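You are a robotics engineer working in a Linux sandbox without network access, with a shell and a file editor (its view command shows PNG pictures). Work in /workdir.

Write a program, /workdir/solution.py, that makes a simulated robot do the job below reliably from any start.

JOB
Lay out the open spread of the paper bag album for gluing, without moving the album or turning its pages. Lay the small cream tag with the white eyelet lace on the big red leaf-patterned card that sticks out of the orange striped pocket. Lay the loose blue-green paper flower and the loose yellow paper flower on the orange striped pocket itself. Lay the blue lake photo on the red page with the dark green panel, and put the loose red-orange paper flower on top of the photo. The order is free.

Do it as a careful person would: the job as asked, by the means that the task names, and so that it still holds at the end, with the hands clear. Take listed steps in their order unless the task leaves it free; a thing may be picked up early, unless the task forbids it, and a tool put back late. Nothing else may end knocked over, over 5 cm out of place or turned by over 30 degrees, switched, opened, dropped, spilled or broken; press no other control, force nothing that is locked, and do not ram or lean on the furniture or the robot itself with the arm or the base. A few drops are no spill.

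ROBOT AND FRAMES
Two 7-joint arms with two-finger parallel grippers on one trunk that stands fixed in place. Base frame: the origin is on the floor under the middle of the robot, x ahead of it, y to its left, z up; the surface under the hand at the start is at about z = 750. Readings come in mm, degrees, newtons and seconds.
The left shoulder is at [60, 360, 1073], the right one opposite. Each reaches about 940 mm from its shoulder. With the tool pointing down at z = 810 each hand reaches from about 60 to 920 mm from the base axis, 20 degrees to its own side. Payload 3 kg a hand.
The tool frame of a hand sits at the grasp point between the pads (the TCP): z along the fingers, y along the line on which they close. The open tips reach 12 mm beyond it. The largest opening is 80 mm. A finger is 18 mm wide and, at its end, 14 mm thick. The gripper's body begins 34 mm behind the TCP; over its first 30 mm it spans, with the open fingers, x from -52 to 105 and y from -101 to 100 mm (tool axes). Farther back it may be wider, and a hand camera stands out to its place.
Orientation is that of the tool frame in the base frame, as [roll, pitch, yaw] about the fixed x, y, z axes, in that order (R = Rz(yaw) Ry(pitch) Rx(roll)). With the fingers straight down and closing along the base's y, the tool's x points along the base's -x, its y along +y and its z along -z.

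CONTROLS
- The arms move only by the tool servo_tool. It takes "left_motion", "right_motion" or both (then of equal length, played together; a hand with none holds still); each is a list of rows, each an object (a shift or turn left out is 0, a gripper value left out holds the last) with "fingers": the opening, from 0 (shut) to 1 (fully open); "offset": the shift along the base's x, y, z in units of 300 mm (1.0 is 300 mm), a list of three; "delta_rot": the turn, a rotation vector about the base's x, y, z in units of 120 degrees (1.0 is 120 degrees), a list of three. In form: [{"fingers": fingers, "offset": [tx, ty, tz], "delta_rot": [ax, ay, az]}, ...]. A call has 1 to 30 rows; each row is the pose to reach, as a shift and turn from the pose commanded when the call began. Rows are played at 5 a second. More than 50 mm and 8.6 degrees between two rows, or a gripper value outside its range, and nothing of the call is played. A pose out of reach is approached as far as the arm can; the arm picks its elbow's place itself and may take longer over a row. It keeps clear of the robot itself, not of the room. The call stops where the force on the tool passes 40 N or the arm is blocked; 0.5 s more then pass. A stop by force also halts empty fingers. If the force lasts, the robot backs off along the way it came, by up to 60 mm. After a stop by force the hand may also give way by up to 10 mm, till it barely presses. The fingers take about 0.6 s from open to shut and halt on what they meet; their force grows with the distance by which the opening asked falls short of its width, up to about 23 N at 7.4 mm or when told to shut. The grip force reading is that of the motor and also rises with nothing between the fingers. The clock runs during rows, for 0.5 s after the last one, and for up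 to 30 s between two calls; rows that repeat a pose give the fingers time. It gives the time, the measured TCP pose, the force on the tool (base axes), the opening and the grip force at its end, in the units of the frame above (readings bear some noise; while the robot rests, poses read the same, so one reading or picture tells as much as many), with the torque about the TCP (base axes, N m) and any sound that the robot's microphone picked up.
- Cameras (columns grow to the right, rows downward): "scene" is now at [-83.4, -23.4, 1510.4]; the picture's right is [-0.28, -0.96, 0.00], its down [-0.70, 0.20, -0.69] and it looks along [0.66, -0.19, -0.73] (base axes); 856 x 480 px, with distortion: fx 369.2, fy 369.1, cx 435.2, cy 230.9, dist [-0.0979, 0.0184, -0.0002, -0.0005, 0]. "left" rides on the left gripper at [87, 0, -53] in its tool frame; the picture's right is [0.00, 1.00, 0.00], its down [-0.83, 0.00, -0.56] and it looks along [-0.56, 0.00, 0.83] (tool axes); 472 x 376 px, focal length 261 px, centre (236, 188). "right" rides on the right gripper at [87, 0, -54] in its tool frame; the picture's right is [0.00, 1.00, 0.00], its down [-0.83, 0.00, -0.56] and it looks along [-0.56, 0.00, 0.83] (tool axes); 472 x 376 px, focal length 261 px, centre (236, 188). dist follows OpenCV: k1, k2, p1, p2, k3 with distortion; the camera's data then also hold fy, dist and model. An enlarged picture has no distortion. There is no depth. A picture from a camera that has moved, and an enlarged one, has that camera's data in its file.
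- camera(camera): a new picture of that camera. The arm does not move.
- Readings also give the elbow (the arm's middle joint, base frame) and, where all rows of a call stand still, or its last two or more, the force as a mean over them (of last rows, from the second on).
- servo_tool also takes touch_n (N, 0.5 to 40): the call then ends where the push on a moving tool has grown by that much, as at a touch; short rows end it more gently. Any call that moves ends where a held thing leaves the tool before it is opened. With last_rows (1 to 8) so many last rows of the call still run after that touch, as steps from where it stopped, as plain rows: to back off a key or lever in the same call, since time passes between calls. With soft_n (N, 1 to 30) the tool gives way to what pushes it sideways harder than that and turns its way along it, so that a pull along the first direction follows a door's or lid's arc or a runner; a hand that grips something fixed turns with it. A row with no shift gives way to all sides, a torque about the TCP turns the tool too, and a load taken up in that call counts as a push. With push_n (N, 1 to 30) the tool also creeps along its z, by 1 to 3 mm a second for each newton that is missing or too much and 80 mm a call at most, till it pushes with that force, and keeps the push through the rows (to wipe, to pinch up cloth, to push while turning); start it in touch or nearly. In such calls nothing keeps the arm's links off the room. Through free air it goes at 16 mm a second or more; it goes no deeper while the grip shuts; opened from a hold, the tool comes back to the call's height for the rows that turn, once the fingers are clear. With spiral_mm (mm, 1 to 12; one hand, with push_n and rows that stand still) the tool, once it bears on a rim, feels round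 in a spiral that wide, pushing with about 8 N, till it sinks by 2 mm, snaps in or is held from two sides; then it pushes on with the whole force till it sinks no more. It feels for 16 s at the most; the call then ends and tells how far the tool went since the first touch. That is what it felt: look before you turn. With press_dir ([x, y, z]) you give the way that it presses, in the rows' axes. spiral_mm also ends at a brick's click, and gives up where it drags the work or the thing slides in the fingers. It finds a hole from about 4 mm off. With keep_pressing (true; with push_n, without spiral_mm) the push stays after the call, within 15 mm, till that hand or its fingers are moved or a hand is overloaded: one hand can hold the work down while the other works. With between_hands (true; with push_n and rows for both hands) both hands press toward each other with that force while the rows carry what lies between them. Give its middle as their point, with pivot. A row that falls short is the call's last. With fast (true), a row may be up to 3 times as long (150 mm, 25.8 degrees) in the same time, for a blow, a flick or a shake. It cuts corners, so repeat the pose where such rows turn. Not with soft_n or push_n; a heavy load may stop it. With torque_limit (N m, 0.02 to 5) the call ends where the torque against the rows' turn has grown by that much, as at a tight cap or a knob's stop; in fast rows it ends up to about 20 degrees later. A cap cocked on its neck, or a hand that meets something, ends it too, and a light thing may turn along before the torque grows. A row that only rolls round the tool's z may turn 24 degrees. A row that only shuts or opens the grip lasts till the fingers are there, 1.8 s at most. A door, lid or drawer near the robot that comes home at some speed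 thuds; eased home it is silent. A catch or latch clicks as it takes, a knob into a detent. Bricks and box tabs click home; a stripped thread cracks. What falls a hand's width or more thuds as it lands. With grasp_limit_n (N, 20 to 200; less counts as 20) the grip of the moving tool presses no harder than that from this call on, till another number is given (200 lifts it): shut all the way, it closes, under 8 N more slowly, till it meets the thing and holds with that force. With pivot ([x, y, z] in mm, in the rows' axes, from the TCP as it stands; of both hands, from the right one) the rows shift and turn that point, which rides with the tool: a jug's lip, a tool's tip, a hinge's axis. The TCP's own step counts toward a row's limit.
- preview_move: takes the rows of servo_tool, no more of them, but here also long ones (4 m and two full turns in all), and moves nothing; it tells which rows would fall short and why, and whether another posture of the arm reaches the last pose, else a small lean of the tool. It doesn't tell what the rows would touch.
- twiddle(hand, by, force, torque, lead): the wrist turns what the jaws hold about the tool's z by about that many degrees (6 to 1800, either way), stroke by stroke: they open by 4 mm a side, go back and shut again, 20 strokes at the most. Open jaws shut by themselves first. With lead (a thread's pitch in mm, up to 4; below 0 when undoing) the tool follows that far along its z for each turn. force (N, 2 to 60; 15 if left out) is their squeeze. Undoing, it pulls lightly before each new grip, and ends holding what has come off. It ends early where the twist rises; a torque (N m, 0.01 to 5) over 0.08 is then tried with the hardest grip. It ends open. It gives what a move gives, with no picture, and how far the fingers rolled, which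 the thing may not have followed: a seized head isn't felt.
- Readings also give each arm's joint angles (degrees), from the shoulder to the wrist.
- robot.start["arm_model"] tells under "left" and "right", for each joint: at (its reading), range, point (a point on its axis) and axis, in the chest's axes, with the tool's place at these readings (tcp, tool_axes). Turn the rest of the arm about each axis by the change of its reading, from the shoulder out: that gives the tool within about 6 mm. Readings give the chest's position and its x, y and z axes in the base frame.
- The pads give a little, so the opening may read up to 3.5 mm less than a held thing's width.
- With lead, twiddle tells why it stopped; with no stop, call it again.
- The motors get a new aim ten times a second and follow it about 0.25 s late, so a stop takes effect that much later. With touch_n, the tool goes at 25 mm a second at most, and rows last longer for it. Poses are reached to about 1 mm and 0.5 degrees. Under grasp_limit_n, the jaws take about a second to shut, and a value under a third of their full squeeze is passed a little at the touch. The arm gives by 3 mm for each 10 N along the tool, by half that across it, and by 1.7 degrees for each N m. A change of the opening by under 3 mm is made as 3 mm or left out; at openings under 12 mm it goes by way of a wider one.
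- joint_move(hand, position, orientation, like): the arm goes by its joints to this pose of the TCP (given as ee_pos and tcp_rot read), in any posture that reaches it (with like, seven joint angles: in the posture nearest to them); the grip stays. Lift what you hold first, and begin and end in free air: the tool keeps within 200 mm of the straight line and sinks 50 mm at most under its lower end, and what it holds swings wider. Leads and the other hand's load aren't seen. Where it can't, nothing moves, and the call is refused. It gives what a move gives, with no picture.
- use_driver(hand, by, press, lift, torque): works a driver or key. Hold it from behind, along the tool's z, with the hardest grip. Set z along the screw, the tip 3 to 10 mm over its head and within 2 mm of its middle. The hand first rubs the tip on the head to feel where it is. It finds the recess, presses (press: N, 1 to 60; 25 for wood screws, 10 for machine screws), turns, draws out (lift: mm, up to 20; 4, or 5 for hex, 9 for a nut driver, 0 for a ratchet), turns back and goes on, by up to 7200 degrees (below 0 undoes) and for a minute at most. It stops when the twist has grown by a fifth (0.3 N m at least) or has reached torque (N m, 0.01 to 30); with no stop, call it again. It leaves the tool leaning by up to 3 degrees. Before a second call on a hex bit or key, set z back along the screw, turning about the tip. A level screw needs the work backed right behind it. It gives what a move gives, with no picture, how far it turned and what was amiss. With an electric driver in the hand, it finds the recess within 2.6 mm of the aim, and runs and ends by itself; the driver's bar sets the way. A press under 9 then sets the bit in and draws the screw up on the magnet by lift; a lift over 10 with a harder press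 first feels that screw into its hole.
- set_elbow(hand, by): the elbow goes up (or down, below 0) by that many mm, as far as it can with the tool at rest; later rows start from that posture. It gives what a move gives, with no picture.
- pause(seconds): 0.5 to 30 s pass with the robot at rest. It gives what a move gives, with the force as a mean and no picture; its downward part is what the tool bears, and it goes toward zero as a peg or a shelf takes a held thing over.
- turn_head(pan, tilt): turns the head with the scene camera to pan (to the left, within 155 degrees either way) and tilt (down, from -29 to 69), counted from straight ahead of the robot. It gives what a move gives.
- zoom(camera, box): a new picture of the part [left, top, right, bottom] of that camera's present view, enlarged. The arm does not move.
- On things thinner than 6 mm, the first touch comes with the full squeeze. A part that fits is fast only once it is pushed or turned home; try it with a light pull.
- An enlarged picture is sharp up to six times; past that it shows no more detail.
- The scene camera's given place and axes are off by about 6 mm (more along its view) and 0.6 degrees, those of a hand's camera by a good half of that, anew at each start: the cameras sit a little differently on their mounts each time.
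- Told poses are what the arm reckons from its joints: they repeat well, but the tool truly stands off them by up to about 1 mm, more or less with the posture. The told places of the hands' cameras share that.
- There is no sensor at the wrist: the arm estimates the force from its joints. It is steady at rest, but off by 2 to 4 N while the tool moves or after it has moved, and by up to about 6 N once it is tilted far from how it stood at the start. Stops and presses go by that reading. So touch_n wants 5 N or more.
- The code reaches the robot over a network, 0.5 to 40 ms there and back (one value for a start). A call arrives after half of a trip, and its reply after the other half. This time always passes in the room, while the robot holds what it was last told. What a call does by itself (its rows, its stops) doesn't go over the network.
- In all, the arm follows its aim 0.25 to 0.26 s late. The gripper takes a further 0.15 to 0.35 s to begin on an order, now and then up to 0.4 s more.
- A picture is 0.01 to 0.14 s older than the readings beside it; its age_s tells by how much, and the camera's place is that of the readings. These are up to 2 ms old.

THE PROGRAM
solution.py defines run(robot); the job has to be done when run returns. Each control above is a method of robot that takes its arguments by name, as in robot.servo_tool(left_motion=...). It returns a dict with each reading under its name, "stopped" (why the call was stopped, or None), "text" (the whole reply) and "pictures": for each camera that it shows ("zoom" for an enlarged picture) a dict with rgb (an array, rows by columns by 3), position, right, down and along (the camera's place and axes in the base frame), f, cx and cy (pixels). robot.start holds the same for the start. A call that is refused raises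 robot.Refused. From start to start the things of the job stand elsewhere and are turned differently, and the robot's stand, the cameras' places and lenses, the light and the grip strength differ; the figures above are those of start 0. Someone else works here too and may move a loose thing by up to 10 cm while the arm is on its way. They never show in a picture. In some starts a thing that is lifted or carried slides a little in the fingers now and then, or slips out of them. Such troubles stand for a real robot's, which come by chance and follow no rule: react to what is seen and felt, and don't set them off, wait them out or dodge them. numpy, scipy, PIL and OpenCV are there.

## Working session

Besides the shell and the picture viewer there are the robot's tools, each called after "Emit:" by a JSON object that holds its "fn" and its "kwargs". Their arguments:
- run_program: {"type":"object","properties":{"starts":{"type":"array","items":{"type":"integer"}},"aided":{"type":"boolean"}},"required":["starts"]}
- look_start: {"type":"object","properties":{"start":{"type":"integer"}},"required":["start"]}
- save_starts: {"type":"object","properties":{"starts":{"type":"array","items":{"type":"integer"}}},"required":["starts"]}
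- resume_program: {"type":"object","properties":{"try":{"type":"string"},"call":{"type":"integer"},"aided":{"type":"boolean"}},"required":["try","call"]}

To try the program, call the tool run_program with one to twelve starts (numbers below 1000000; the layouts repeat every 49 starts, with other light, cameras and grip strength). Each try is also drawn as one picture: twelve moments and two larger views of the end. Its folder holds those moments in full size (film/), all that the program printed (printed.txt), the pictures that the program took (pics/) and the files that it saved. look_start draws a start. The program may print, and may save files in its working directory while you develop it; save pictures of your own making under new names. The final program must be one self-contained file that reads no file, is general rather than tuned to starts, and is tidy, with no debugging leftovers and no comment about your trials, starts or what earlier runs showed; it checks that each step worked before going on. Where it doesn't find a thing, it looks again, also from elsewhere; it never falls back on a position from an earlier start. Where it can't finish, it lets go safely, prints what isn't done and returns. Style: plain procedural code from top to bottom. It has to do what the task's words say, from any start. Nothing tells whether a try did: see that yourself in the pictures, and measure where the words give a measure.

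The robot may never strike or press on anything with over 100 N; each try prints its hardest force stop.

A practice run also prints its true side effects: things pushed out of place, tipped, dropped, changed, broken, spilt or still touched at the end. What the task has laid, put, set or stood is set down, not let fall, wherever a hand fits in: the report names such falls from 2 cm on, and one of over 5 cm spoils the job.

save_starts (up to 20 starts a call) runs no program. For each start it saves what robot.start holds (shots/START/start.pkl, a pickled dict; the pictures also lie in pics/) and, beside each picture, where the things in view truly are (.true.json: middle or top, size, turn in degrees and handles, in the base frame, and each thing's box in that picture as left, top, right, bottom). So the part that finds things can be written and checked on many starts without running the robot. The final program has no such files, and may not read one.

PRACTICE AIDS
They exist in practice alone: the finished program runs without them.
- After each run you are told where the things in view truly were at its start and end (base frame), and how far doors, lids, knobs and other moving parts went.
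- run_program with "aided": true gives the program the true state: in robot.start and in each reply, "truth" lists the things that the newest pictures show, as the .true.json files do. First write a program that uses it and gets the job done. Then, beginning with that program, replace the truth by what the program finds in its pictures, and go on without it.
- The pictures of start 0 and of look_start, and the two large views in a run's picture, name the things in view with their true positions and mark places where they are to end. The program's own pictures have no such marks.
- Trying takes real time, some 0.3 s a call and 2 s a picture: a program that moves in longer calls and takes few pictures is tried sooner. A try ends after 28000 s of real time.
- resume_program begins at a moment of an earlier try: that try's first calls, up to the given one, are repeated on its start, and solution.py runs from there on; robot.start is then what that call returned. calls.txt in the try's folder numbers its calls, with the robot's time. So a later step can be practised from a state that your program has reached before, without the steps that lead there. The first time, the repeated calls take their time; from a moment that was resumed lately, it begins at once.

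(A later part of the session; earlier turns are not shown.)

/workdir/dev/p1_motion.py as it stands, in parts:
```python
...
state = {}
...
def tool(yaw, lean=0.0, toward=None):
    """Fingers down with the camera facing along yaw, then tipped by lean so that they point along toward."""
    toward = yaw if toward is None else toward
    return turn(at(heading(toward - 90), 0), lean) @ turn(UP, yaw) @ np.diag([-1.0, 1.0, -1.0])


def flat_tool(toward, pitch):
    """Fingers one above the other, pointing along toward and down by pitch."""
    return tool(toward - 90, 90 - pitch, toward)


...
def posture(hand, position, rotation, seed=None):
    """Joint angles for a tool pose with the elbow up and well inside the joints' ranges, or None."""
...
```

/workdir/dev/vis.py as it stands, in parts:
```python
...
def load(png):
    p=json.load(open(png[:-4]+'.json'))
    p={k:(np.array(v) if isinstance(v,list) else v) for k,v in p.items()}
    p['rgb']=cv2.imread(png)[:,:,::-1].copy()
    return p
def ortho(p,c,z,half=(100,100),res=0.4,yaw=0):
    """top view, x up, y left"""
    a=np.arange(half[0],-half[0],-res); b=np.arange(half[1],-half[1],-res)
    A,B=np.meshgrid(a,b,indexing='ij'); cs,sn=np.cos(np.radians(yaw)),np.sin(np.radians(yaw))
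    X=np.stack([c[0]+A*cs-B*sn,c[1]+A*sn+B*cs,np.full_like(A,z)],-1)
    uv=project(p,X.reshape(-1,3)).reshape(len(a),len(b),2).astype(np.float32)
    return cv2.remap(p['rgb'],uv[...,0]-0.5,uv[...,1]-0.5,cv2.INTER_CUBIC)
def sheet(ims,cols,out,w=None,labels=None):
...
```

```bash
cd /workdir && cat dev/vis.py dev/lib0.py dev/e3.py dev/e4.py
```

```text
import numpy as np, cv2, pickle, json, glob, sys
sys.path.insert(0,'/workdir/dev')
from lib0 import project
def load(png):
    p=json.load(open(png[:-4]+'.json'))
    p={k:(np.array(v) if isinstance(v,list) else v) for k,v in p.items()}
    p['rgb']=cv2.imread(png)[:,:,::-1].copy()
    return p
def ortho(p,c,z,half=(100,100),res=0.4,yaw=0):
    """top view, x up, y left"""
    a=np.arange(half[0],-half[0],-res); b=np.arange(half[1],-half[1],-res)
    A,B=np.meshgrid(a,b,indexing='ij'); cs,sn=np.cos(np.radians(yaw)),np.sin(np.radians(yaw))
    X=np.stack([c[0]+A*cs-B*sn,c[1]+A*sn+B*cs,np.full_like(A,z)],-1)
    uv=project(p,X.reshape(-1,3)).reshape(len(a),len(b),2).astype(np.float32)
    return cv2.remap(p['rgb'],uv[...,0]-0.5,uv[...,1]-0.5,cv2.INTER_CUBIC)
def sheet(ims,cols,out,w=None,labels=None):
    ims=[i if w is None else cv2.resize(i,(w,int(i.shape[0]*w/i.shape[1])),interpolation=cv2.INTER_AREA if w<i.shape[1] else cv2.INTER_CUBIC) for i in ims]
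    H=max(i.shape[0] for i in ims); W=max(i.shape[1] for i in ims)
    rows=(len(ims)+cols-1)//cols; S=np.zeros((rows*H,cols*W,3),np.uint8)
    for k,i in enumerate(ims):
        i=np.ascontiguousarray(i)
        if labels: cv2.putText(i,str(labels[k]),(3,14),0,0.45,(0,255,0),1)
        S[k//cols*H:k//cols*H+i.shape[0],k%cols*W:k%cols*W+i.shape[1]]=i
    cv2.imwrite(out,S[:,:,::-1])
if __name__=='__main__':
    fs=sorted(glob.glob(sys.argv[1]+'/pics/*.png')); fs=[f for f in fs if '/000_' not in f]
    if len(sys.argv)>4: fs=eval('fs['+sys.argv[4]+']')
    sheet([load(f)['rgb'] for f in fs],int(sys.argv[2]),'/workdir/tmp/s.png',int(sys.argv[3]),[f.split('/')[-1] for f in fs])
import numpy as np, cv2, pickle, time
from scipy.spatial.transform import Rotation as Rot

def unit(v):
    v=np.asarray(v,float); return v/np.linalg.norm(v)

def tool(yaw=0.0, lean=0.0, roll=0.0):
    """fingers down, camera on the robot's side; yaw about z; lean tips the fingers outward (about tool y)"""
    base=np.diag([-1.0,1.0,-1.0])
    return (Rot.from_euler('z',yaw,degrees=True)*Rot.from_euler('y',-lean,degrees=True)).as_matrix()@base@Rot.from_euler('z',roll,degrees=True).as_matrix()

class S: pass
st=S()
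def init(robot):
    st.robot=robot; st.last=robot.start; st.n=0
def pose(h):
    return np.array(st.last[h+'_ee_pos'],float), Rot.from_euler('xyz',st.last[h+'_tcp_rot'],degrees=True).as_matrix()
def rows_to(h,way,step=45,turn=8.0,fingers=None):
    p0,R0=pose(h); p,R=p0,R0; rows=[]
    for q,Q in way:
        q=np.array(q,float); Q=R if Q is None else Q
        rv=Rot.from_matrix(Q@R.T).as_rotvec()
        n=max(1,int(np.ceil(max(np.linalg.norm(q-p)/step,np.degrees(np.linalg.norm(rv))/turn))))
        for i in range(1,n+1):
            pi=p+(q-p)*i/n; Ri=Rot.from_rotvec(rv*i/n).as_matrix()@R
            row={'offset':((pi-p0)/300).tolist(),'delta_rot':(np.degrees(Rot.from_matrix(Ri@R0.T).as_rotvec())/120).tolist()}
            if fingers is not None: row['fingers']=fingers/80
            rows.append(row)
        p,R=q,Q
    return rows
def show(h,tag=''):
    r=st.last
    print(tag,'t',r['clock'],r[h+'_ee_pos'],r[h+'_tcp_rot'],'F',r[h+'_ft_force'],'w',r[h+'_gripper_width'],'gf',r[h+'_gripper_force'],'J',r[h+'_joint angles'],'stop',r['stopped'])
def move(h,p,R=None,fingers=None,step=45,turn=8.0,tag='',**kw):
    while True:
        rows=rows_to(h,[(p,R)],step,turn,fingers)
        st.last=st.robot.servo_tool(**{h+'_motion':rows[:30]},**kw)
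        show(h,tag)
        if len(rows)<=30 or st.last['stopped']: return st.last
def grip(h,w,n=1,**kw):
    st.last=st.robot.servo_tool(**{h+'_motion':[{'fingers':w/80}]*n},**kw); show(h,'grip'); return st.last
def snap(cam,name=None):
    r=st.robot.camera(camera=cam); st.seen=r
    p=r['pictures'][cam]
    if name: pickle.dump((dict(p),r.get('truth')),open(name+'.pkl','wb'))
    return p
def zoom(cam,box,name=None):
    r=st.robot.zoom(camera=cam,box=[int(b) for b in box])
    p=r['pictures']['zoom']
    if name: pickle.dump((dict(p),r.get('truth')),open(name+'.pkl','wb'))
    return p
def project(p,X):
    X=np.atleast_2d(np.asarray(X,float))-p['position']
    z=X@p['along']; x=X@p['right']/z; y=X@p['down']/z
    if 'dist' in p:
        k1,k2,p1,p2,k3=p['dist']; r2=x*x+y*y; k=1+k1*r2+k2*r2*r2+k3*r2**3
        x,y=x*k+2*p1*x*y+p2*(r2+2*x*x), y*k+p1*(r2+2*y*y)+2*p2*x*y
    return np.stack([p['f']*x+p['cx'],p.get('fy',p['f'])*y+p['cy']],-1)
def zoom_at(cam,p,X,half,name=None):
    u,v=project(p,X)[0]
    return zoom(cam,[u-half*1.3,v-half,u+half*1.3,v+half],name)
def truth(name,r=None):
    t=(r or st.robot.start)['truth']
    if isinstance(t,dict): t=t['things']
    return [x for x in t if x['name']==name]
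def tell(*names):
    for n in names:
        for x in truth(n,st.last): print('   ',n,x['centre'],'yaw',x.get('yaw'),'tilt',x.get('tilt'),x.get('foot_top_z',''),x.get('own_corners',''),x.get('lies_open',''))
def scene_at(X,half=30):
    if not hasattr(st,'sc'): st.sc=snap('scene')
    return zoom_at('scene',st.sc,X,half)
def show(h,tag=''):
    r=st.last
    print(tag,'t',r['clock'],r[h+'_ee_pos'],r[h+'_tcp_rot'],'F',r[h+'_ft_force'],'w',r[h+'_gripper_width'],r[h+'_gripper_force'],'J',[int(j) for j in r[h+'_joint angles']],(r['stopped'] or '')[:70])
def run(robot):
    init(robot)
    tag=truth('lace tag')[0]; h='right'
    a=np.radians(tag['yaw']); d=-np.array([np.cos(a),np.sin(a),0])
    g=np.array(tag['centre'])-d*49
    yaw=np.degrees(np.arctan2(d[1],d[0]))
    R=tool(yaw,0)
    move(h,g+[0,0,60],R,fingers=46)
    move(h,g+[0,0,22],R)
    move(h,g+[0,0,0],R,step=3,touch_n=5,tag='touch')
    p,_=pose(h)
    move(h,p+[0,0,0.7],R)
    snap(h)
    grip(h,0)
    snap(h); tell('lace tag','eyelet lace')
    move(h,p+[0,0,30],R,step=10)
    snap(h); tell('lace tag','eyelet lace')
    move(h,p+[0,0,130],R,step=20)
    snap(h); tell('lace tag','eyelet lace'); scene_at(p+[0,0,100])
    page=np.array(truth('striped album page')[0]['centre']); v=np.array([.911,.411,0]); w=np.array([-.411,.911,0])
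    R=tool(24.3,10)
    c=page+w*-68; c[2]=786
    move(h,c+v*30+[0,0,115],R,step=25)
    snap(h); tell('lace tag','eyelet lace'); scene_at(c+[0,0,40])
    for s,z in((25,90),(0,75),(-25,50),(-40,30),(-45,18)):
        move(h,c+v*s+[0,0,z],R,step=8); tell('lace tag')
    snap(h); tell('lace tag','eyelet lace'); scene_at(c)
    grip(h,45,3)
    move(h,c+v*-55+[0,0,80],R,step=15)
    snap(h); tell('lace tag','eyelet lace'); scene_at(c)
def flat(psi,pitch,up=1):
    z=np.array([1.,0,0]); y=np.array([0,0,up]); x=np.cross(y,z)
    return (Rot.from_euler('z',psi,degrees=True)*Rot.from_euler('y',pitch,degrees=True)).as_matrix()@np.stack([x,y,z],1)
def run(robot):
    init(robot)
    page=np.array(truth('striped album page')[0]['centre']); edge=page[0]-445
    h='left'
    def ph():
        x=truth('old lake photo',st.last)[0]; return np.array(x['centre']),x['yaw']
    def drag(c,a0,op,to,a1):
        R=tool(a0,0)
        move(h,c+[0,0,50],R,fingers=op); move(h,c+[0,0,18],R,step=20)
        move(h,c,R,step=3,touch_n=5,tag='touch')
        p,_=pose(h); move(h,p,R,push_n=12)
        p,_=pose(h)
        move(h,[to[0],to[1],p[2]],tool(a1,0),step=5,turn=2.5,push_n=12); tell('old lake photo')
        move(h,pose(h)[0]+[0,0,50],step=15)
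    c,a=ph(); a=(a+90)%180-90
    drag(c,a-90,64,(edge+130,130),-90)
    c,a=ph(); a=(a+90)%180-90
    drag(c,a-90,64,(edge+75,20),-90)
    c,a=ph(); a=(a+90)%180-90
    drag(c+[10,0,0],a,40,(edge+13+10-2,20),0)
    UP=-1
    snap(h)
    c=np.array(truth('old lake photo',st.last)[0]['centre'])
    if c[0]>edge+20: return
    al=20
    R=flat(0,al,UP); L=102-8
    far=c+[51,0,0]; g=far-R[:,2]*L
    move(h,g+[0,0,130],tool(-90,0),fingers=80)
    move(h,g+[-45,0,60],R,step=20)
    move(h,g+[-45,0,-5],R,step=20)
    snap(h)
    if move(h,g+[0,0,-5],R,step=5,touch_n=8)['stopped']: return
    snap(h); tell('old lake photo')
    for w in (60,40,20):
        move(h,g,R,fingers=w); tell('old lake photo')
    grip(h,0); tell('old lake photo')
    snap(h)
    move(h,g+[20,0,30],R,step=10); tell('old lake photo')
    snap(h)
    red=np.array(truth('red album page')[0]['centre']); v=np.array([.911,.411,0]); w=np.array([-.411,.911,0])
    far=red-12*v+15*w-51*w; far[2]=768
    AZ=24.3-90
    R=flat(AZ,48,UP)
    g=far-R[:,2]*L
    move(h,[480,80,880],flat(0,80,UP),step=25); tell('old lake photo')
    move(h,g+[-40,0,60],flat(AZ,75,UP),step=25); tell('old lake photo')
    move(h,g+[0,0,15],R,step=25); tell('old lake photo')
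    snap(h); scene_at(red,40)
    move(h,g,R,step=3); tell('old lake photo')
    for gam,be,op in((44,50,12),(38,52,24),(32,54,36),(26,54,48),(20,54,60),(15,54,72),(11,54,80)):
        R=flat(AZ,be,UP)
        near=far+102*(w*np.cos(np.radians(gam))+np.array([0,0,1])*np.sin(np.radians(gam)))
        lap=20 if gam>40 else 12
        g=near+UP*R[:,1]*op/2+R[:,2]*(lap-12)
        if move(h,g,R,fingers=op,step=8)['stopped']: break
        tell('old lake photo')
    snap(h); scene_at(red,40)
    for k in(6,12,18,30):
        move(h,g+w*k,R,step=3); tell('old lake photo')
    move(h,g+w*60+[0,0,80],R); tell('old lake photo')
    snap(h); scene_at(red,40)
```

```bash
cd /workdir && python3 - <<'E'
import sys; sys.path.insert(0,'dev')
from vis import *
ims=[];lab=[]
for s in (1,2,3,5):
    data,T=pickle.load(open(f'runs/011_start{s}/data.pkl','rb'))
    for w,c,p in data:
        if c!='scene': ims.append(p['rgb'].copy()); lab.append(f'{s} {w} {c}')
sheet(ims,8,'tmp/s.png',240,lab)
for x in T: print(x)
print(data[0][2].keys())
E
```

```text
{'name': 'paper flower', 'centre': [451.0, 204.0, 752.0], 'size': [36.0, 34.0, 5.0], 'yaw': -112.0, 'tilt': 0, 'foot_top_z': [750.0, 755.0]}
{'name': 'striped album page', 'centre': [760.0, -33.0, 782.0], 'handles': [[743.0, -118.0, 782.0]], 'moves': 'turns', 'axis': [-0.91, -0.41, 0.0], 'pivot': [725.0, 40.0, 779.0], 'now': -0.0, 'shut_open': [0.0, 180.0]}
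{'name': 'lace tag', 'centre': [467.0, -392.0, 751.0], 'size': [76.0, 40.0, 1.0], 'yaw': -27.0, 'tilt': 0, 'foot_top_z': [750.0, 751.0]}
{'name': 'floral pull-out card', 'centre': [804.0, -112.0, 784.0], 'size': [174.0, 166.0, 1.0], 'yaw': -66.0, 'tilt': 1, 'foot_top_z': [781.0, 787.0], 'handles': [[837.0, -177.0, 782.0]]}
{'name': 'old lake photo', 'centre': [384.0, 7.0, 750.0], 'size': [102.0, 76.0, 1.0], 'yaw': 54.0, 'tilt': 0, 'foot_top_z': [750.0, 751.0]}
{'name': 'red album page', 'centre': [694.0, 113.0, 766.0], 'handles': [[619.0, 159.0, 766.0]], 'moves': 'turns', 'axis': [-0.91, -0.41, 0.0], 'pivot': [725.0, 40.0, 779.0], 'now': 180.5, 'shut_open': [0.0, 180.0]}
{'name': 'paper flower', 'centre': [514.0, 63.0, 752.0], 'size': [36.0, 34.0, 5.0], 'yaw': -91.0, 'tilt': 0, 'foot_top_z': [750.0, 755.0]}
{'name': 'paper flower', 'centre': [544.0, -89.0, 752.0], 'size': [36.0, 34.0, 5.0], 'yaw': 34.0, 'tilt': 0, 'foot_top_z': [750.0, 755.0]}
{'name': 'eyelet lace', 'centre': [516.0, -415.0, 754.0], 'corners': [[547.0, -417.0, 755.0], [499.0, -388.0, 757.0], [486.0, -415.0, 759.0], [530.0, -441.0, 754.0]], 'top_z': 759.0, 'own_corners': [[486.0, -415.0, 759.0], [530.0, -441.0, 754.0], [547.0, -417.0, 755.0], [499.0, -388.0, 757.0]], 'lies_open': 0.72}
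{'name': 'colored pencil', 'centre': [435.0, 734.0, 753.0], 'size': [7.0, 6.0, 172.0], 'yaw': -117.0, 'tilt': 90, 'foot_top_z': [750.0, 756.0]}
{'name': 'rubber stamp', 'centre': [625.0, -475.0, 764.0], 'size': [58.0, 34.0, 28.0], 'yaw': -84.0, 'tilt': 0, 'foot_top_z': [750.0, 778.0]}
{'name': 'torn blotted tag', 'centre': [628.0, 615.0, 750.0], 'size': [90.0, 52.0, 1.0], 'yaw': -76.0, 'tilt': 0, 'foot_top_z': [750.0, 751.0]}
{'name': 'chipboard tag', 'centre': [635.0, 480.0, 750.0], 'size': [90.0, 52.0, 1.0], 'yaw': -2.0, 'tilt': 0, 'foot_top_z': [750.0, 751.0]}
{'name': 'colored pencil', 'centre': [448.0, 801.0, 753.0], 'size': [7.0, 6.0, 172.0], 'yaw': -103.0, 'tilt': 90, 'foot_top_z': [750.0, 756.0]}
{'name': 'rubber stamp', 'centre': [685.0, -472.0, 764.0], 'size': [58.0, 34.0, 28.0], 'yaw': -95.0, 'tilt': 0, 'foot_top_z': [750.0, 778.0]}
{'name': 'colored pencil', 'centre': [456.0, 844.0, 753.0], 'size': [7.0, 6.0, 172.0], 'yaw': -97.0, 'tilt': 90, 'foot_top_z': [750.0, 756.0]}
dict_keys(['position', 'right', 'down', 'along', 'f', 'cx', 'cy', 'fy', 'dist', 'model', 'age_s', 'rgb'])
```

View /workdir/tmp/s.png

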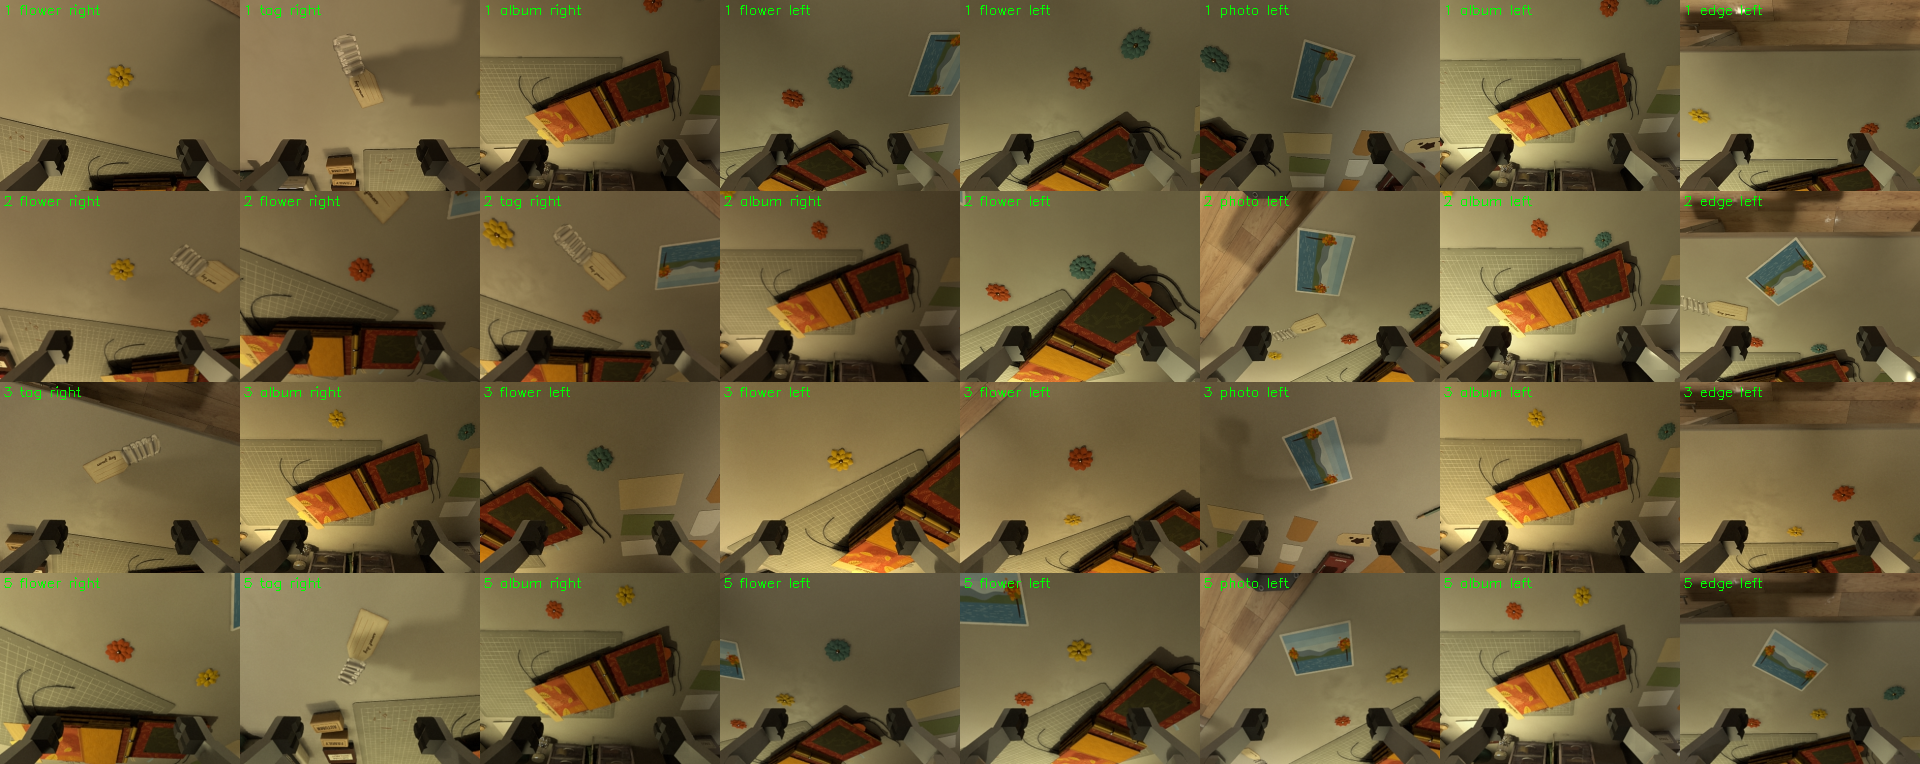

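View /workdir/start0/pics/000_scene.png

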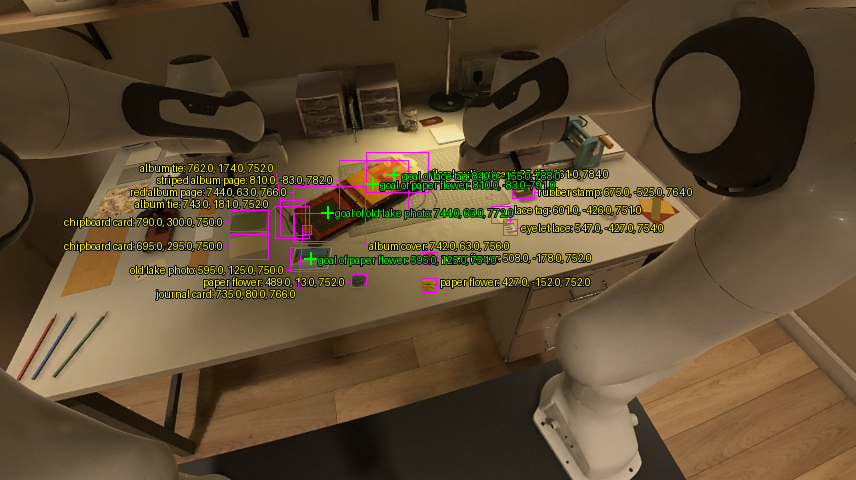

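```bash
cd /workdir && python3 - <<'E'
import sys; sys.path.insert(0,'dev')
from vis import *
ims=[];lab=[]
for s in (1,2,3,5,8,12):
    data,T=pickle.load(open(f'runs/011_start{s}/data.pkl','rb'))
    z=[p for w,c,p in data if w=='zoom']
    a=ortho(z[0],(620,0),750,(340,620),2.0); b=ortho(z[1],(620,0),750,(340,620),2.0)
    a[:,310:]=b[:,310:]
    ims.append(a); lab.append(s)
sheet(ims,3,'tmp/s.png',None,lab)
ims=[];lab=[]
for s in (1,2,3,5,8,12,13,14,18,20):
    data,T=pickle.load(open(f'runs/011_start{s}/data.pkl','rb'))
    P=[x for x in T if x['name']=='striped album page'][0]['centre']
    p=[p for w,c,p in data if w=='album'][0]
    ims.append(ortho(p,np.array(P[:2])+45*np.array([-.411,.911]),780,(120,240),1.0,24.3)); lab.append(s)
sheet(ims,4,'tmp/s2.png',None,lab)
E
```

```text
(no output)
```

View /workdir/tmp/s.png

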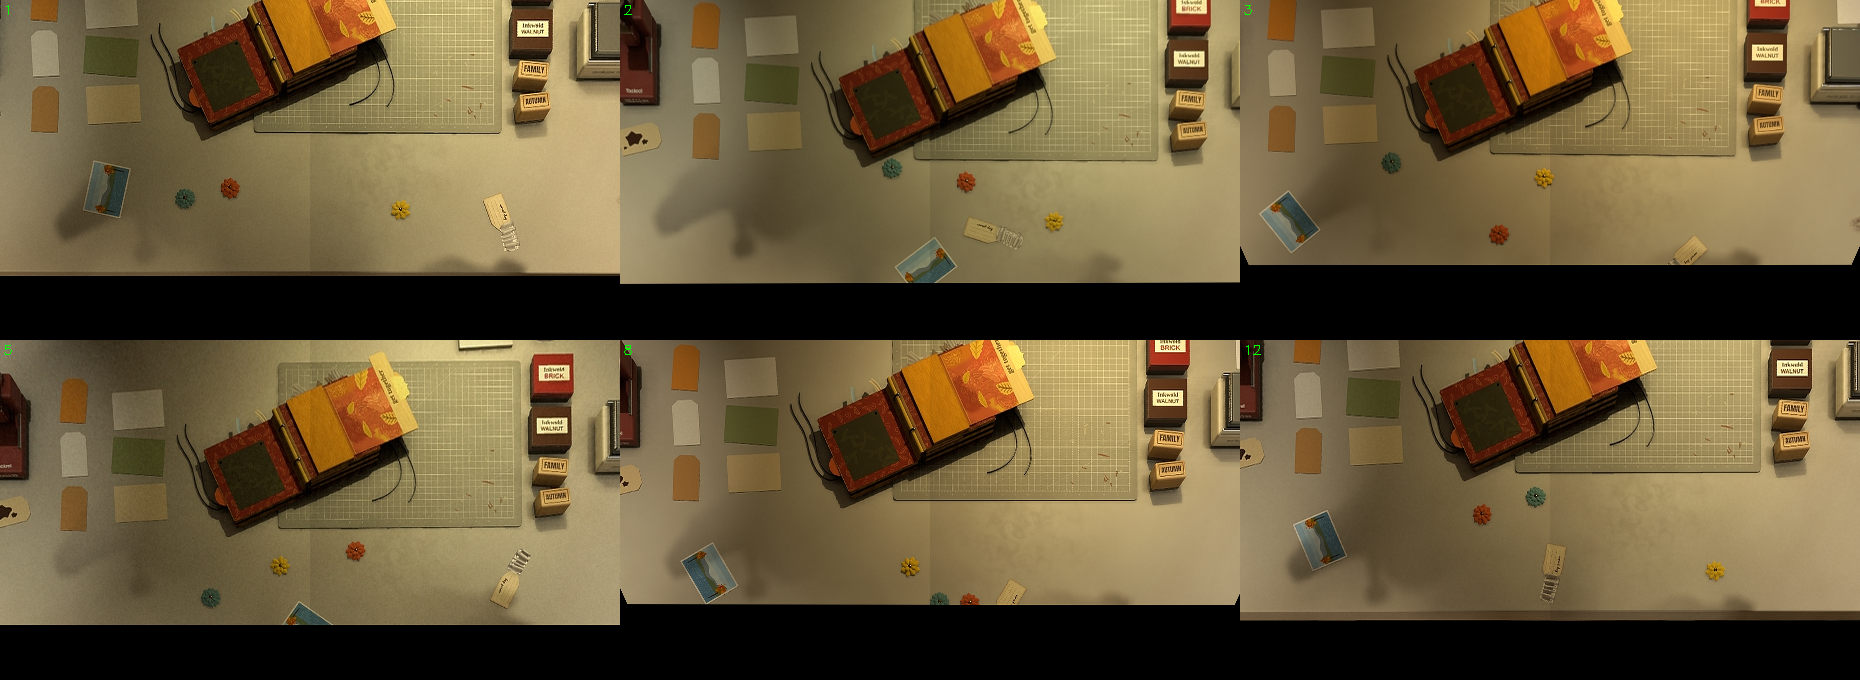

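View /workdir/tmp/s2.png

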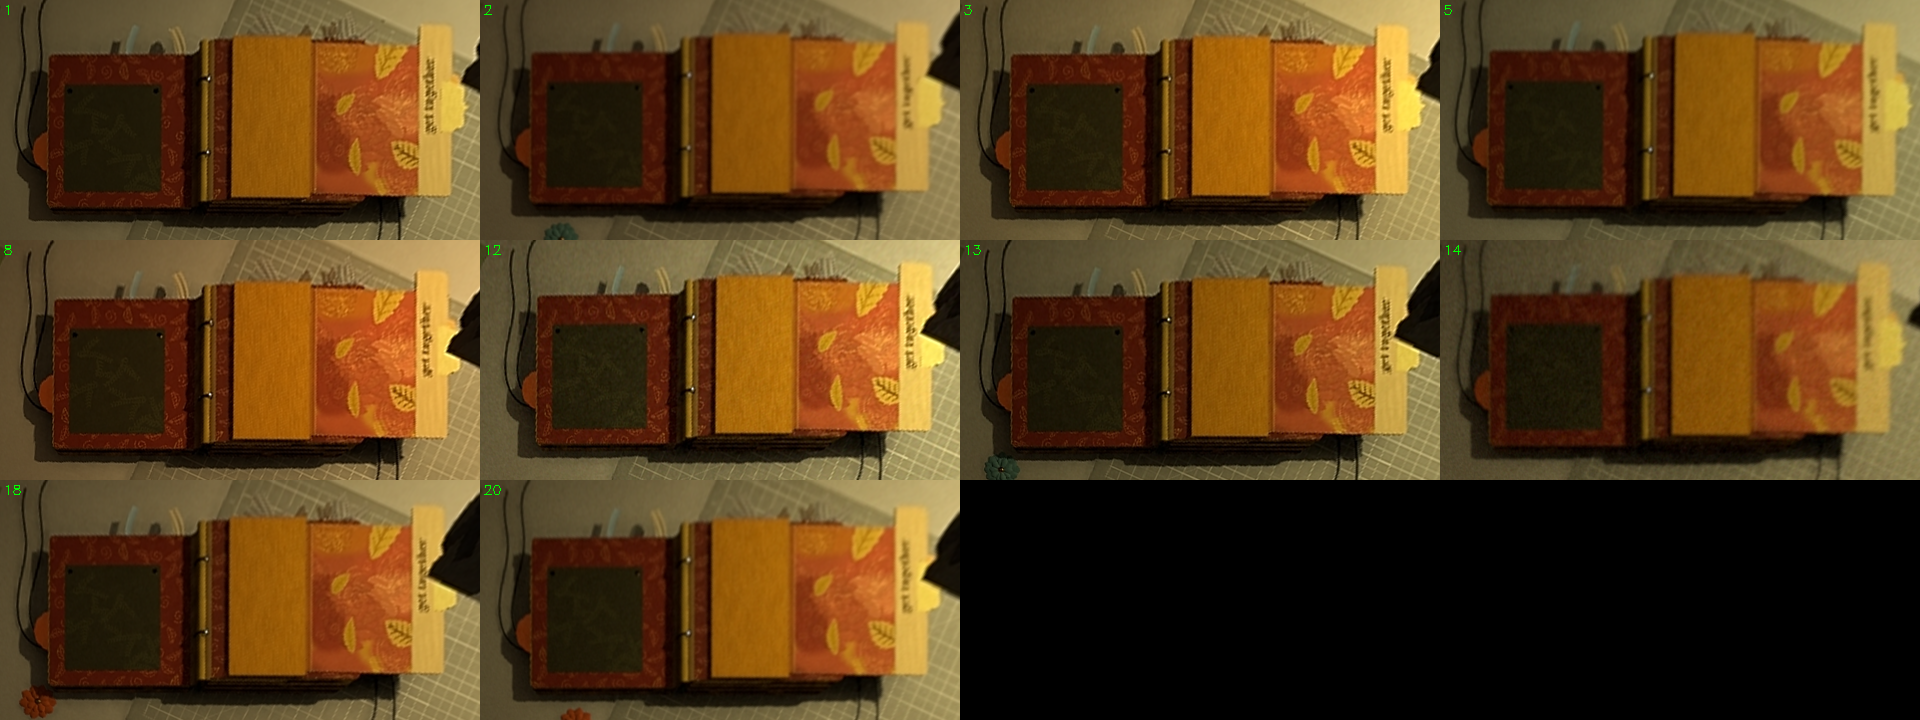

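```bash
cd /workdir && cat > dev/stat.py <<'E'
import sys; sys.path.insert(0,'dev')
from vis import *
S=(1,2,3,5,8,12,13,14,18,20)
D={s:pickle.load(open(f'runs/011_start{s}/data.pkl','rb')) for s in S}
def tint(im):
    L=np.log(cv2.GaussianBlur(im.astype(np.float32),(0,0),1.0)+4)
    return np.dstack([L[...,0]-L[...,1],L[...,2]-L[...,1],L[...,1]])
E
mv dev/stat.py dev/st.py; python3 - <<'E'
import sys; sys.path.insert(0,'dev')
from st import *
np.set_printoptions(precision=2,suppress=True,linewidth=200)
ims=[]
for s in S:
    data,T=D[s]
    tag=[x for x in T if x['name']=='lace tag'][0]
    p=[p for w,c,p in data if w=='tag'][0]
    c=np.array(tag['centre'][:2])+20*np.array([np.cos(np.radians(tag['yaw'])),np.sin(np.radians(tag['yaw']))])
    z=[p for w,c_,p in data if w=='zoom'][1]
    for q in (p,z):
        im=ortho(q,c,751,(85,45),1.0,tag['yaw']); t=tint(im); t-=np.median(t.reshape(-1,3),0)
        vis=lambda x,k:np.dstack([np.clip(128+x*k,0,255).astype(np.uint8)]*3)
        ims.append(np.hstack([im,vis(t[...,0],800),vis(t[...,1],500),vis(t[...,2],250)]))
sheet(ims,4,'tmp/s.png',480)
for s in S:
    data,T=D[s]; out=[]
    for w,c,p in data:
        if w=='flower':
            ctr=p['position']+p['along']*(752-p['position'][2])/p['along'][2]
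            f=min([x for x in T if x['name']=='paper flower'],key=lambda x:np.linalg.norm(x['centre']-ctr))
            t=tint(ortho(p,f['centre'],753,(70,70),1.0)); bg=np.median(t.reshape(-1,3),0)
            out.append(np.median((t-bg)[60:80,60:80].reshape(-1,3),0))
    out.sort(key=lambda x:x[0])
    P=np.array([x for x in T if x['name']=='striped album page'][0]['centre'][:2])
    p=[p for w,c,p in data if w=='album'][0]
    t=tint(ortho(p,P,780,(200,260),1.0,24.3)); bg=np.median(t[330:].reshape(-1,3),0); t-=bg
    m=lambda v,w,r:np.median(t[200-v-r:200-v+r,260-w-r:260-w+r].reshape(-1,3),0)
    print(s,'bg',bg,'fl',*out,'pocket',m(0,22,25),'card',m(0,-60,20),'panel',m(-5,175,30),'page',m(62,170,8),'band',m(-40,-138,8))
E
```

```text
1 bg [ 0.12 -0.43  4.61] fl [-0.37  0.06 -0.42] [ 0.17 -1.65 -0.04] [ 0.75 -0.78 -0.82] pocket [ 0.38 -1.62 -0.08] card [ 0.63 -0.54 -0.28] panel [ 0.07 -0.54 -1.28] page [ 0.81 -0.43 -1.22] band [ 0.1  -0.35  0.5 ]
2 bg [ 0.13 -0.43  4.55] fl [-0.36  0.07 -0.22] [ 0.17 -1.67 -0.05] [ 0.75 -0.84 -0.7 ] pocket [ 0.37 -1.62 -0.08] card [ 0.63 -0.54 -0.26] panel [ 0.08 -0.55 -1.29] page [ 0.91 -0.49 -1.33] band [ 0.1  -0.34  0.53]
3 bg [ 0.14 -0.49  4.73] fl [-0.36  0.05 -0.37] [ 0.16 -1.66 -0.02] [ 0.75 -0.86 -0.84] pocket [ 0.37 -1.76 -0.07] card [ 0.62 -0.55 -0.25] panel [ 0.06 -0.56 -1.26] page [ 0.79 -0.48 -1.22] band [ 0.1  -0.36  0.53]
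5 bg [ 0.08 -0.43  4.65] fl [-0.37  0.06 -0.43] [ 0.18 -1.65 -0.11] [ 0.73 -0.81 -0.69] pocket [ 0.38 -1.67 -0.13] card [ 0.65 -0.55 -0.4 ] panel [ 0.06 -0.54 -1.29] page [ 0.9  -0.52 -1.38] band [ 0.15 -0.44  0.35]
8 bg [ 0.19 -0.47  4.66] fl [-0.37  0.06 -0.41] [ 0.18 -1.74 -0.12] [ 0.76 -0.87 -0.8 ] pocket [ 0.37 -1.77 -0.08] card [ 0.61 -0.58 -0.26] panel [ 0.07 -0.55 -1.26] page [ 0.2  -0.14 -0.94] band [ 0.09 -0.35  0.51]
12 bg [ 0.09 -0.42  4.81] fl [-0.35  0.06 -0.39] [ 0.2  -1.71 -0.3 ] [ 0.73 -0.72 -0.79] pocket [ 0.36 -1.6  -0.1 ] card [ 0.63 -0.51 -0.33] panel [ 0.06 -0.51 -1.26] page [ 0.79 -0.38 -1.27] band [ 0.1  -0.35  0.48]
13 bg [ 0.1  -0.45  4.59] fl [-0.36  0.06 -0.35] [ 0.16 -1.73 -0.05] [ 0.75 -0.84 -0.77] pocket [ 0.38 -1.74 -0.09] card [ 0.62 -0.56 -0.25] panel [ 0.07 -0.55 -1.31] page [ 0.63 -0.29 -1.11] band [ 0.1  -0.35  0.53]
14 bg [ 0.11 -0.44  4.59] fl [-0.37  0.04 -0.48] [ 0.18 -1.84 -0.09] [ 0.74 -0.84 -0.67] pocket [ 0.38 -1.69 -0.14] card [ 0.61 -0.58 -0.31] panel [ 0.06 -0.57 -1.32] page [ 0.82 -0.41 -1.29] band [ 0.1  -0.35  0.46]
18 bg [ 0.14 -0.44  4.62] fl [-0.38  0.05 -0.35] [ 0.16 -1.71 -0.01] [ 0.75 -0.85 -0.84] pocket [ 0.37 -1.77 -0.09] card [ 0.61 -0.56 -0.26] panel [ 0.06 -0.55 -1.26] page [ 0.75 -0.44 -1.16] band [ 0.09 -0.36  0.5 ]
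20 bg [ 0.11 -0.44  4.67] fl [-0.37  0.06 -0.41] [ 0.19 -1.67 -0.25] [ 0.73 -0.78 -0.66] pocket [ 0.37 -1.68 -0.08] card [ 0.61 -0.54 -0.24] panel [ 0.07 -0.56 -1.29] page [ 0.43 -0.17 -0.97] band [ 0.1  -0.36  0.52]
```

View /workdir/tmp/s.png

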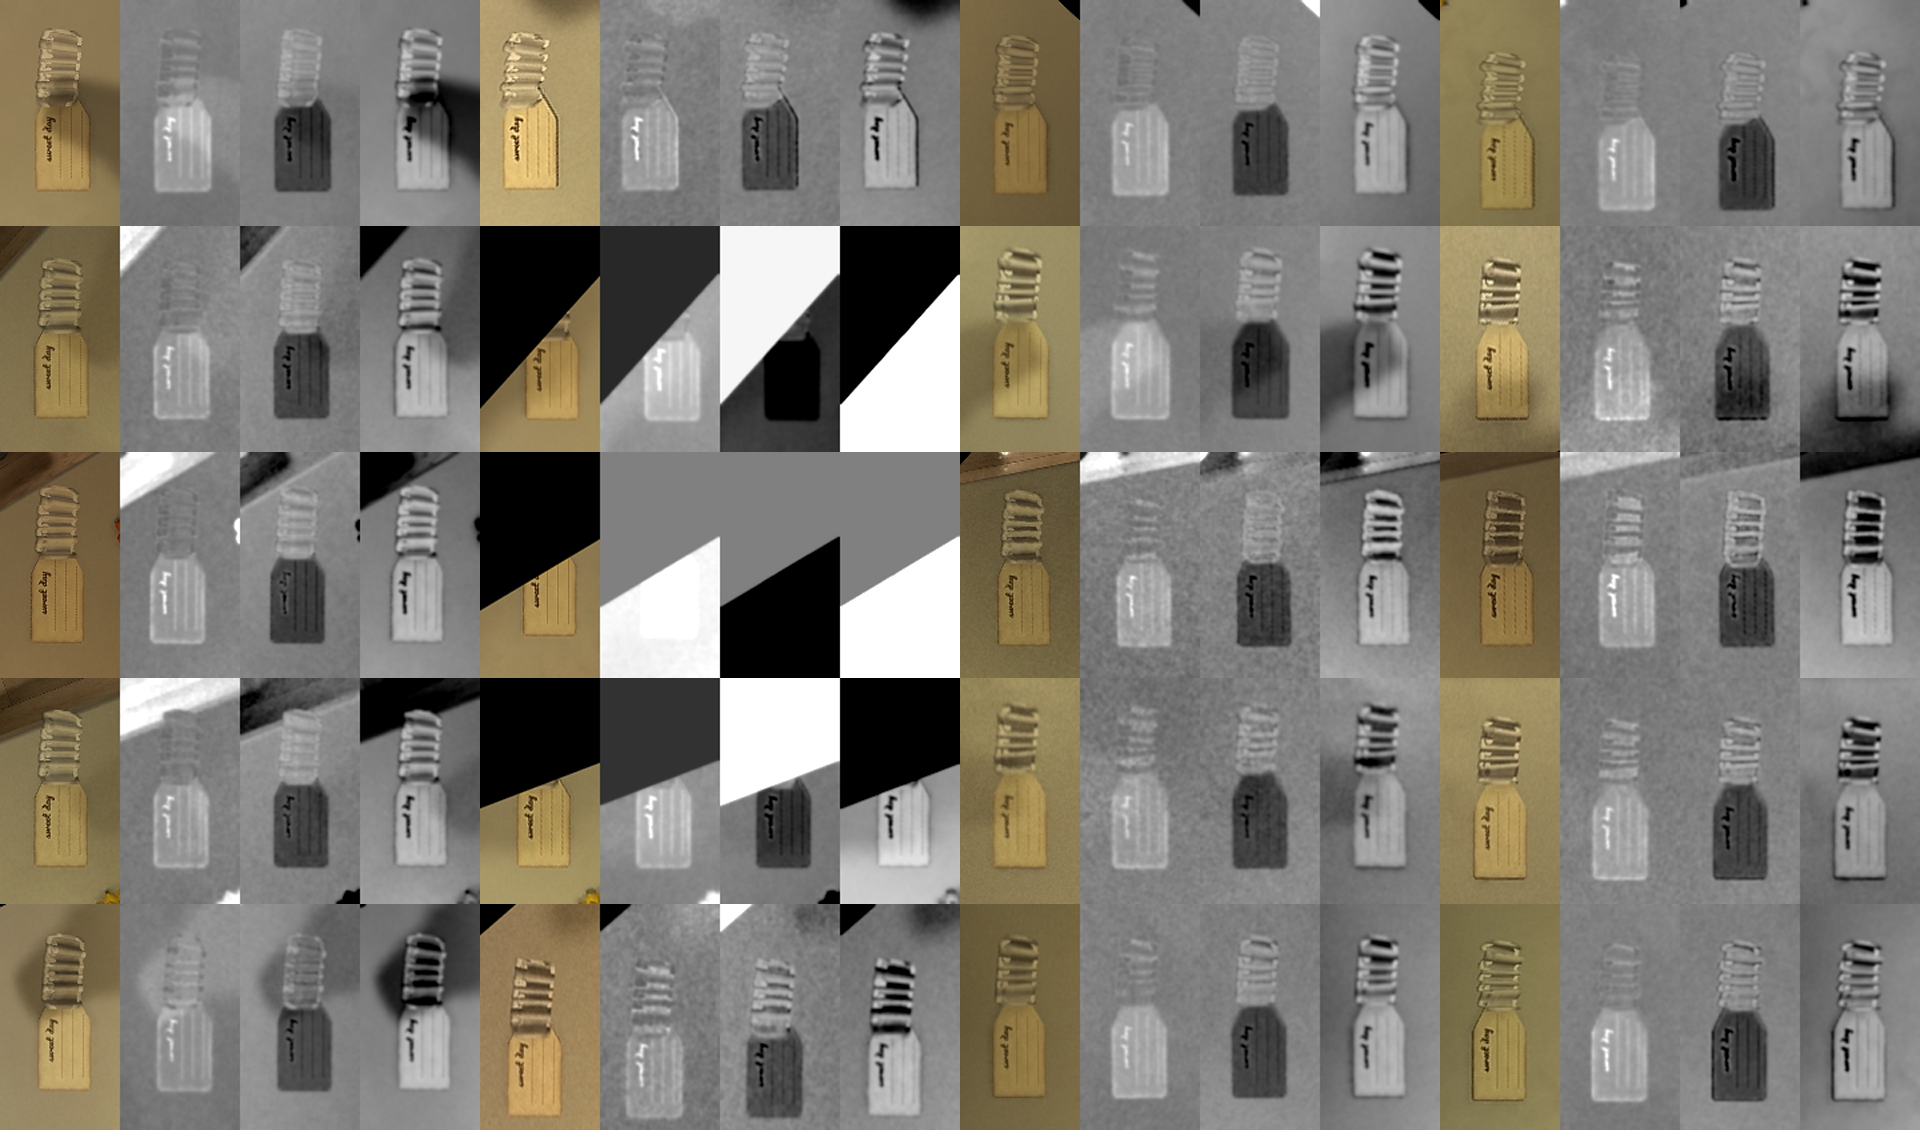

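```bash
cd /workdir && cat > dev/off.py <<'E'
import sys,pickle,types,numpy as np
sys.path.insert(0,'/workdir/dev')
def boot(*files):
    g={}
    for f in files: exec(open('/workdir/dev/'+f).read(),g)
    s=pickle.load(open('/workdir/shots/0/start.pkl','rb'))
    g['state'].update(robot=types.SimpleNamespace(start=s),now=s,chest=np.array(s['chest position']))
    return g
E
python3 - <<'E'
import sys,time; sys.path.insert(0,'dev')
from off import *
globals().update(boot('p1_motion.py'))
np.set_printoptions(precision=0,suppress=True,linewidth=200)
print(state['robot'].start['arm_model']['left']['range'],state['robot'].start['arm_model']['right']['range'])
for z in (763,810,880,900):
    for lean in (0,-10,-20):
        for r in range(220,420,5):
            j=posture('right',np.array([60.+r,-360,z]),tool(0,lean))
            if j is not None: print(z,lean,r,j); break
print(flat_tool(0,20))
t=time.time()
for e in (315,365,415):
    for y in (-100,-50,0,50,100,150,200,300):
        R=flat_tool(0,20); g=np.array([e+14+51,y,751.])-94*R[:,2]
        print(e,y,posture('left',g,R,[46,32,21,144,-112,78,82]),posture('left',g+[-45,0,0],R,[46,32,21,144,-112,78,82]))
print(time.time()-t)
E
```

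```text
[[-164.0, 164.0], [-99.0, 99.0], [-164.0, 164.0], [6.0, 174.0], [-164.0, 164.0], [-33.0, 179.0], [-209.0, 119.0]] [[-164.0, 164.0], [-99.0, 99.0], [-164.0, 164.0], [6.0, 174.0], [-164.0, 164.0], [-33.0, 179.0], [-209.0, 119.0]]
763 0 315 [  0.  15.   0. 168.   0.  -2.   0.]
763 -10 280 [  0.  12.   0. 168.   0.  10.   0.]
763 -20 245 [  0.  10.   0. 168.   0.  22.   0.]
810 0 330 [  0.   3.  -0. 168.  -0.   9.   0.]
810 -10 295 [  0.   0.  -0. 168.   0.  22.   0.]
810 -20 260 [  0.  -0.   0. 167.   0.  33.   0.]
880 0 335 [  0. -13.  -0. 168.  -0.  25.   0.]
880 -10 300 [  0. -15.  -0. 167.   0.  38.   0.]
880 -20 260 [  0. -17.  -0. 167.   0.  49.   0.]
900 0 335 [  0. -17.  -0. 168.  -0.  30.   0.]
900 -10 295 [  0. -20.  -0. 168.   0.  43.   0.]
900 -20 255 [  0. -22.  -0. 168.   0.  54.   0.]
[[-0.  0.  1.]
 [ 1.  0.  0.]
 [-0.  1. -0.]]
315 -100 [  59.   39.   22.  128. -100.   80.   72.] [ 64.  39.  23. 129. -95.  82.  73.]
315 -50 [  57.   35.   22.  136. -102.   80.   76.] [ 63.  35.  23. 137. -96.  82.  78.]
315 0 [  55.   32.   22.  144. -104.   80.   81.] [ 62.  32.  23. 145. -97.  81.  83.]
315 50 [  53.   29.   22.  151. -106.   80.   86.] [ 61.  29.  23. 152. -98.  81.  87.]
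315 100 [  51.   27.   22.  158. -109.   80.   90.] [  59.   27.   23.  159. -100.   81.   92.]
315 150 [  48.   26.   21.  165. -113.   82.   95.] [  58.   26.   23.  165. -103.   82.   98.]
315 200 None None
315 300 None None
365 -100 [  54.   39.   22.  126. -106.   78.   70.] [  59.   39.   22.  128. -101.   80.   72.]
365 -50 [  51.   36.   22.  135. -108.   78.   74.] [  57.   35.   22.  136. -102.   80.   76.]
365 0 [  49.   32.   21.  142. -111.   78.   79.] [  55.   32.   22.  144. -104.   79.   81.]
365 50 [  46.   29.   21.  150. -114.   78.   83.] [  53.   29.   22.  151. -107.   80.   85.]
365 100 [  42.   27.   21.  156. -118.   79.   87.] [  50.   27.   22.  158. -110.   80.   90.]
365 150 [  38.   26.   20.  163. -124.   81.   91.] [  47.   26.   21.  165. -114.   82.   95.]
365 200 None None
365 300 None None
415 -100 [  48.   41.   21.  124. -111.   76.   68.] [  53.   40.   22.  126. -106.   78.   70.]
415 -50 [  46.   37.   21.  132. -114.   75.   72.] [  51.   36.   21.  134. -109.   78.   74.]
415 0 [  42.   33.   20.  139. -117.   76.   76.] [  48.   32.   21.  142. -111.   78.   79.]
415 50 [  39.   30.   20.  146. -121.   76.   80.] [  45.   30.   21.  149. -115.   78.   83.]
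415 100 [  35.   28.   20.  153. -126.   77.   84.] [  42.   27.   20.  156. -119.   79.   87.]
415 150 [  30.   26.   19.  159. -132.   79.   87.] [  37.   26.   20.  162. -124.   81.   91.]
415 200 [  23.   25.   18.  164. -140.   81.   90.] [  31.   25.   19.  168. -132.   84.   94.]
415 300 None None
0.13205170631408691
```

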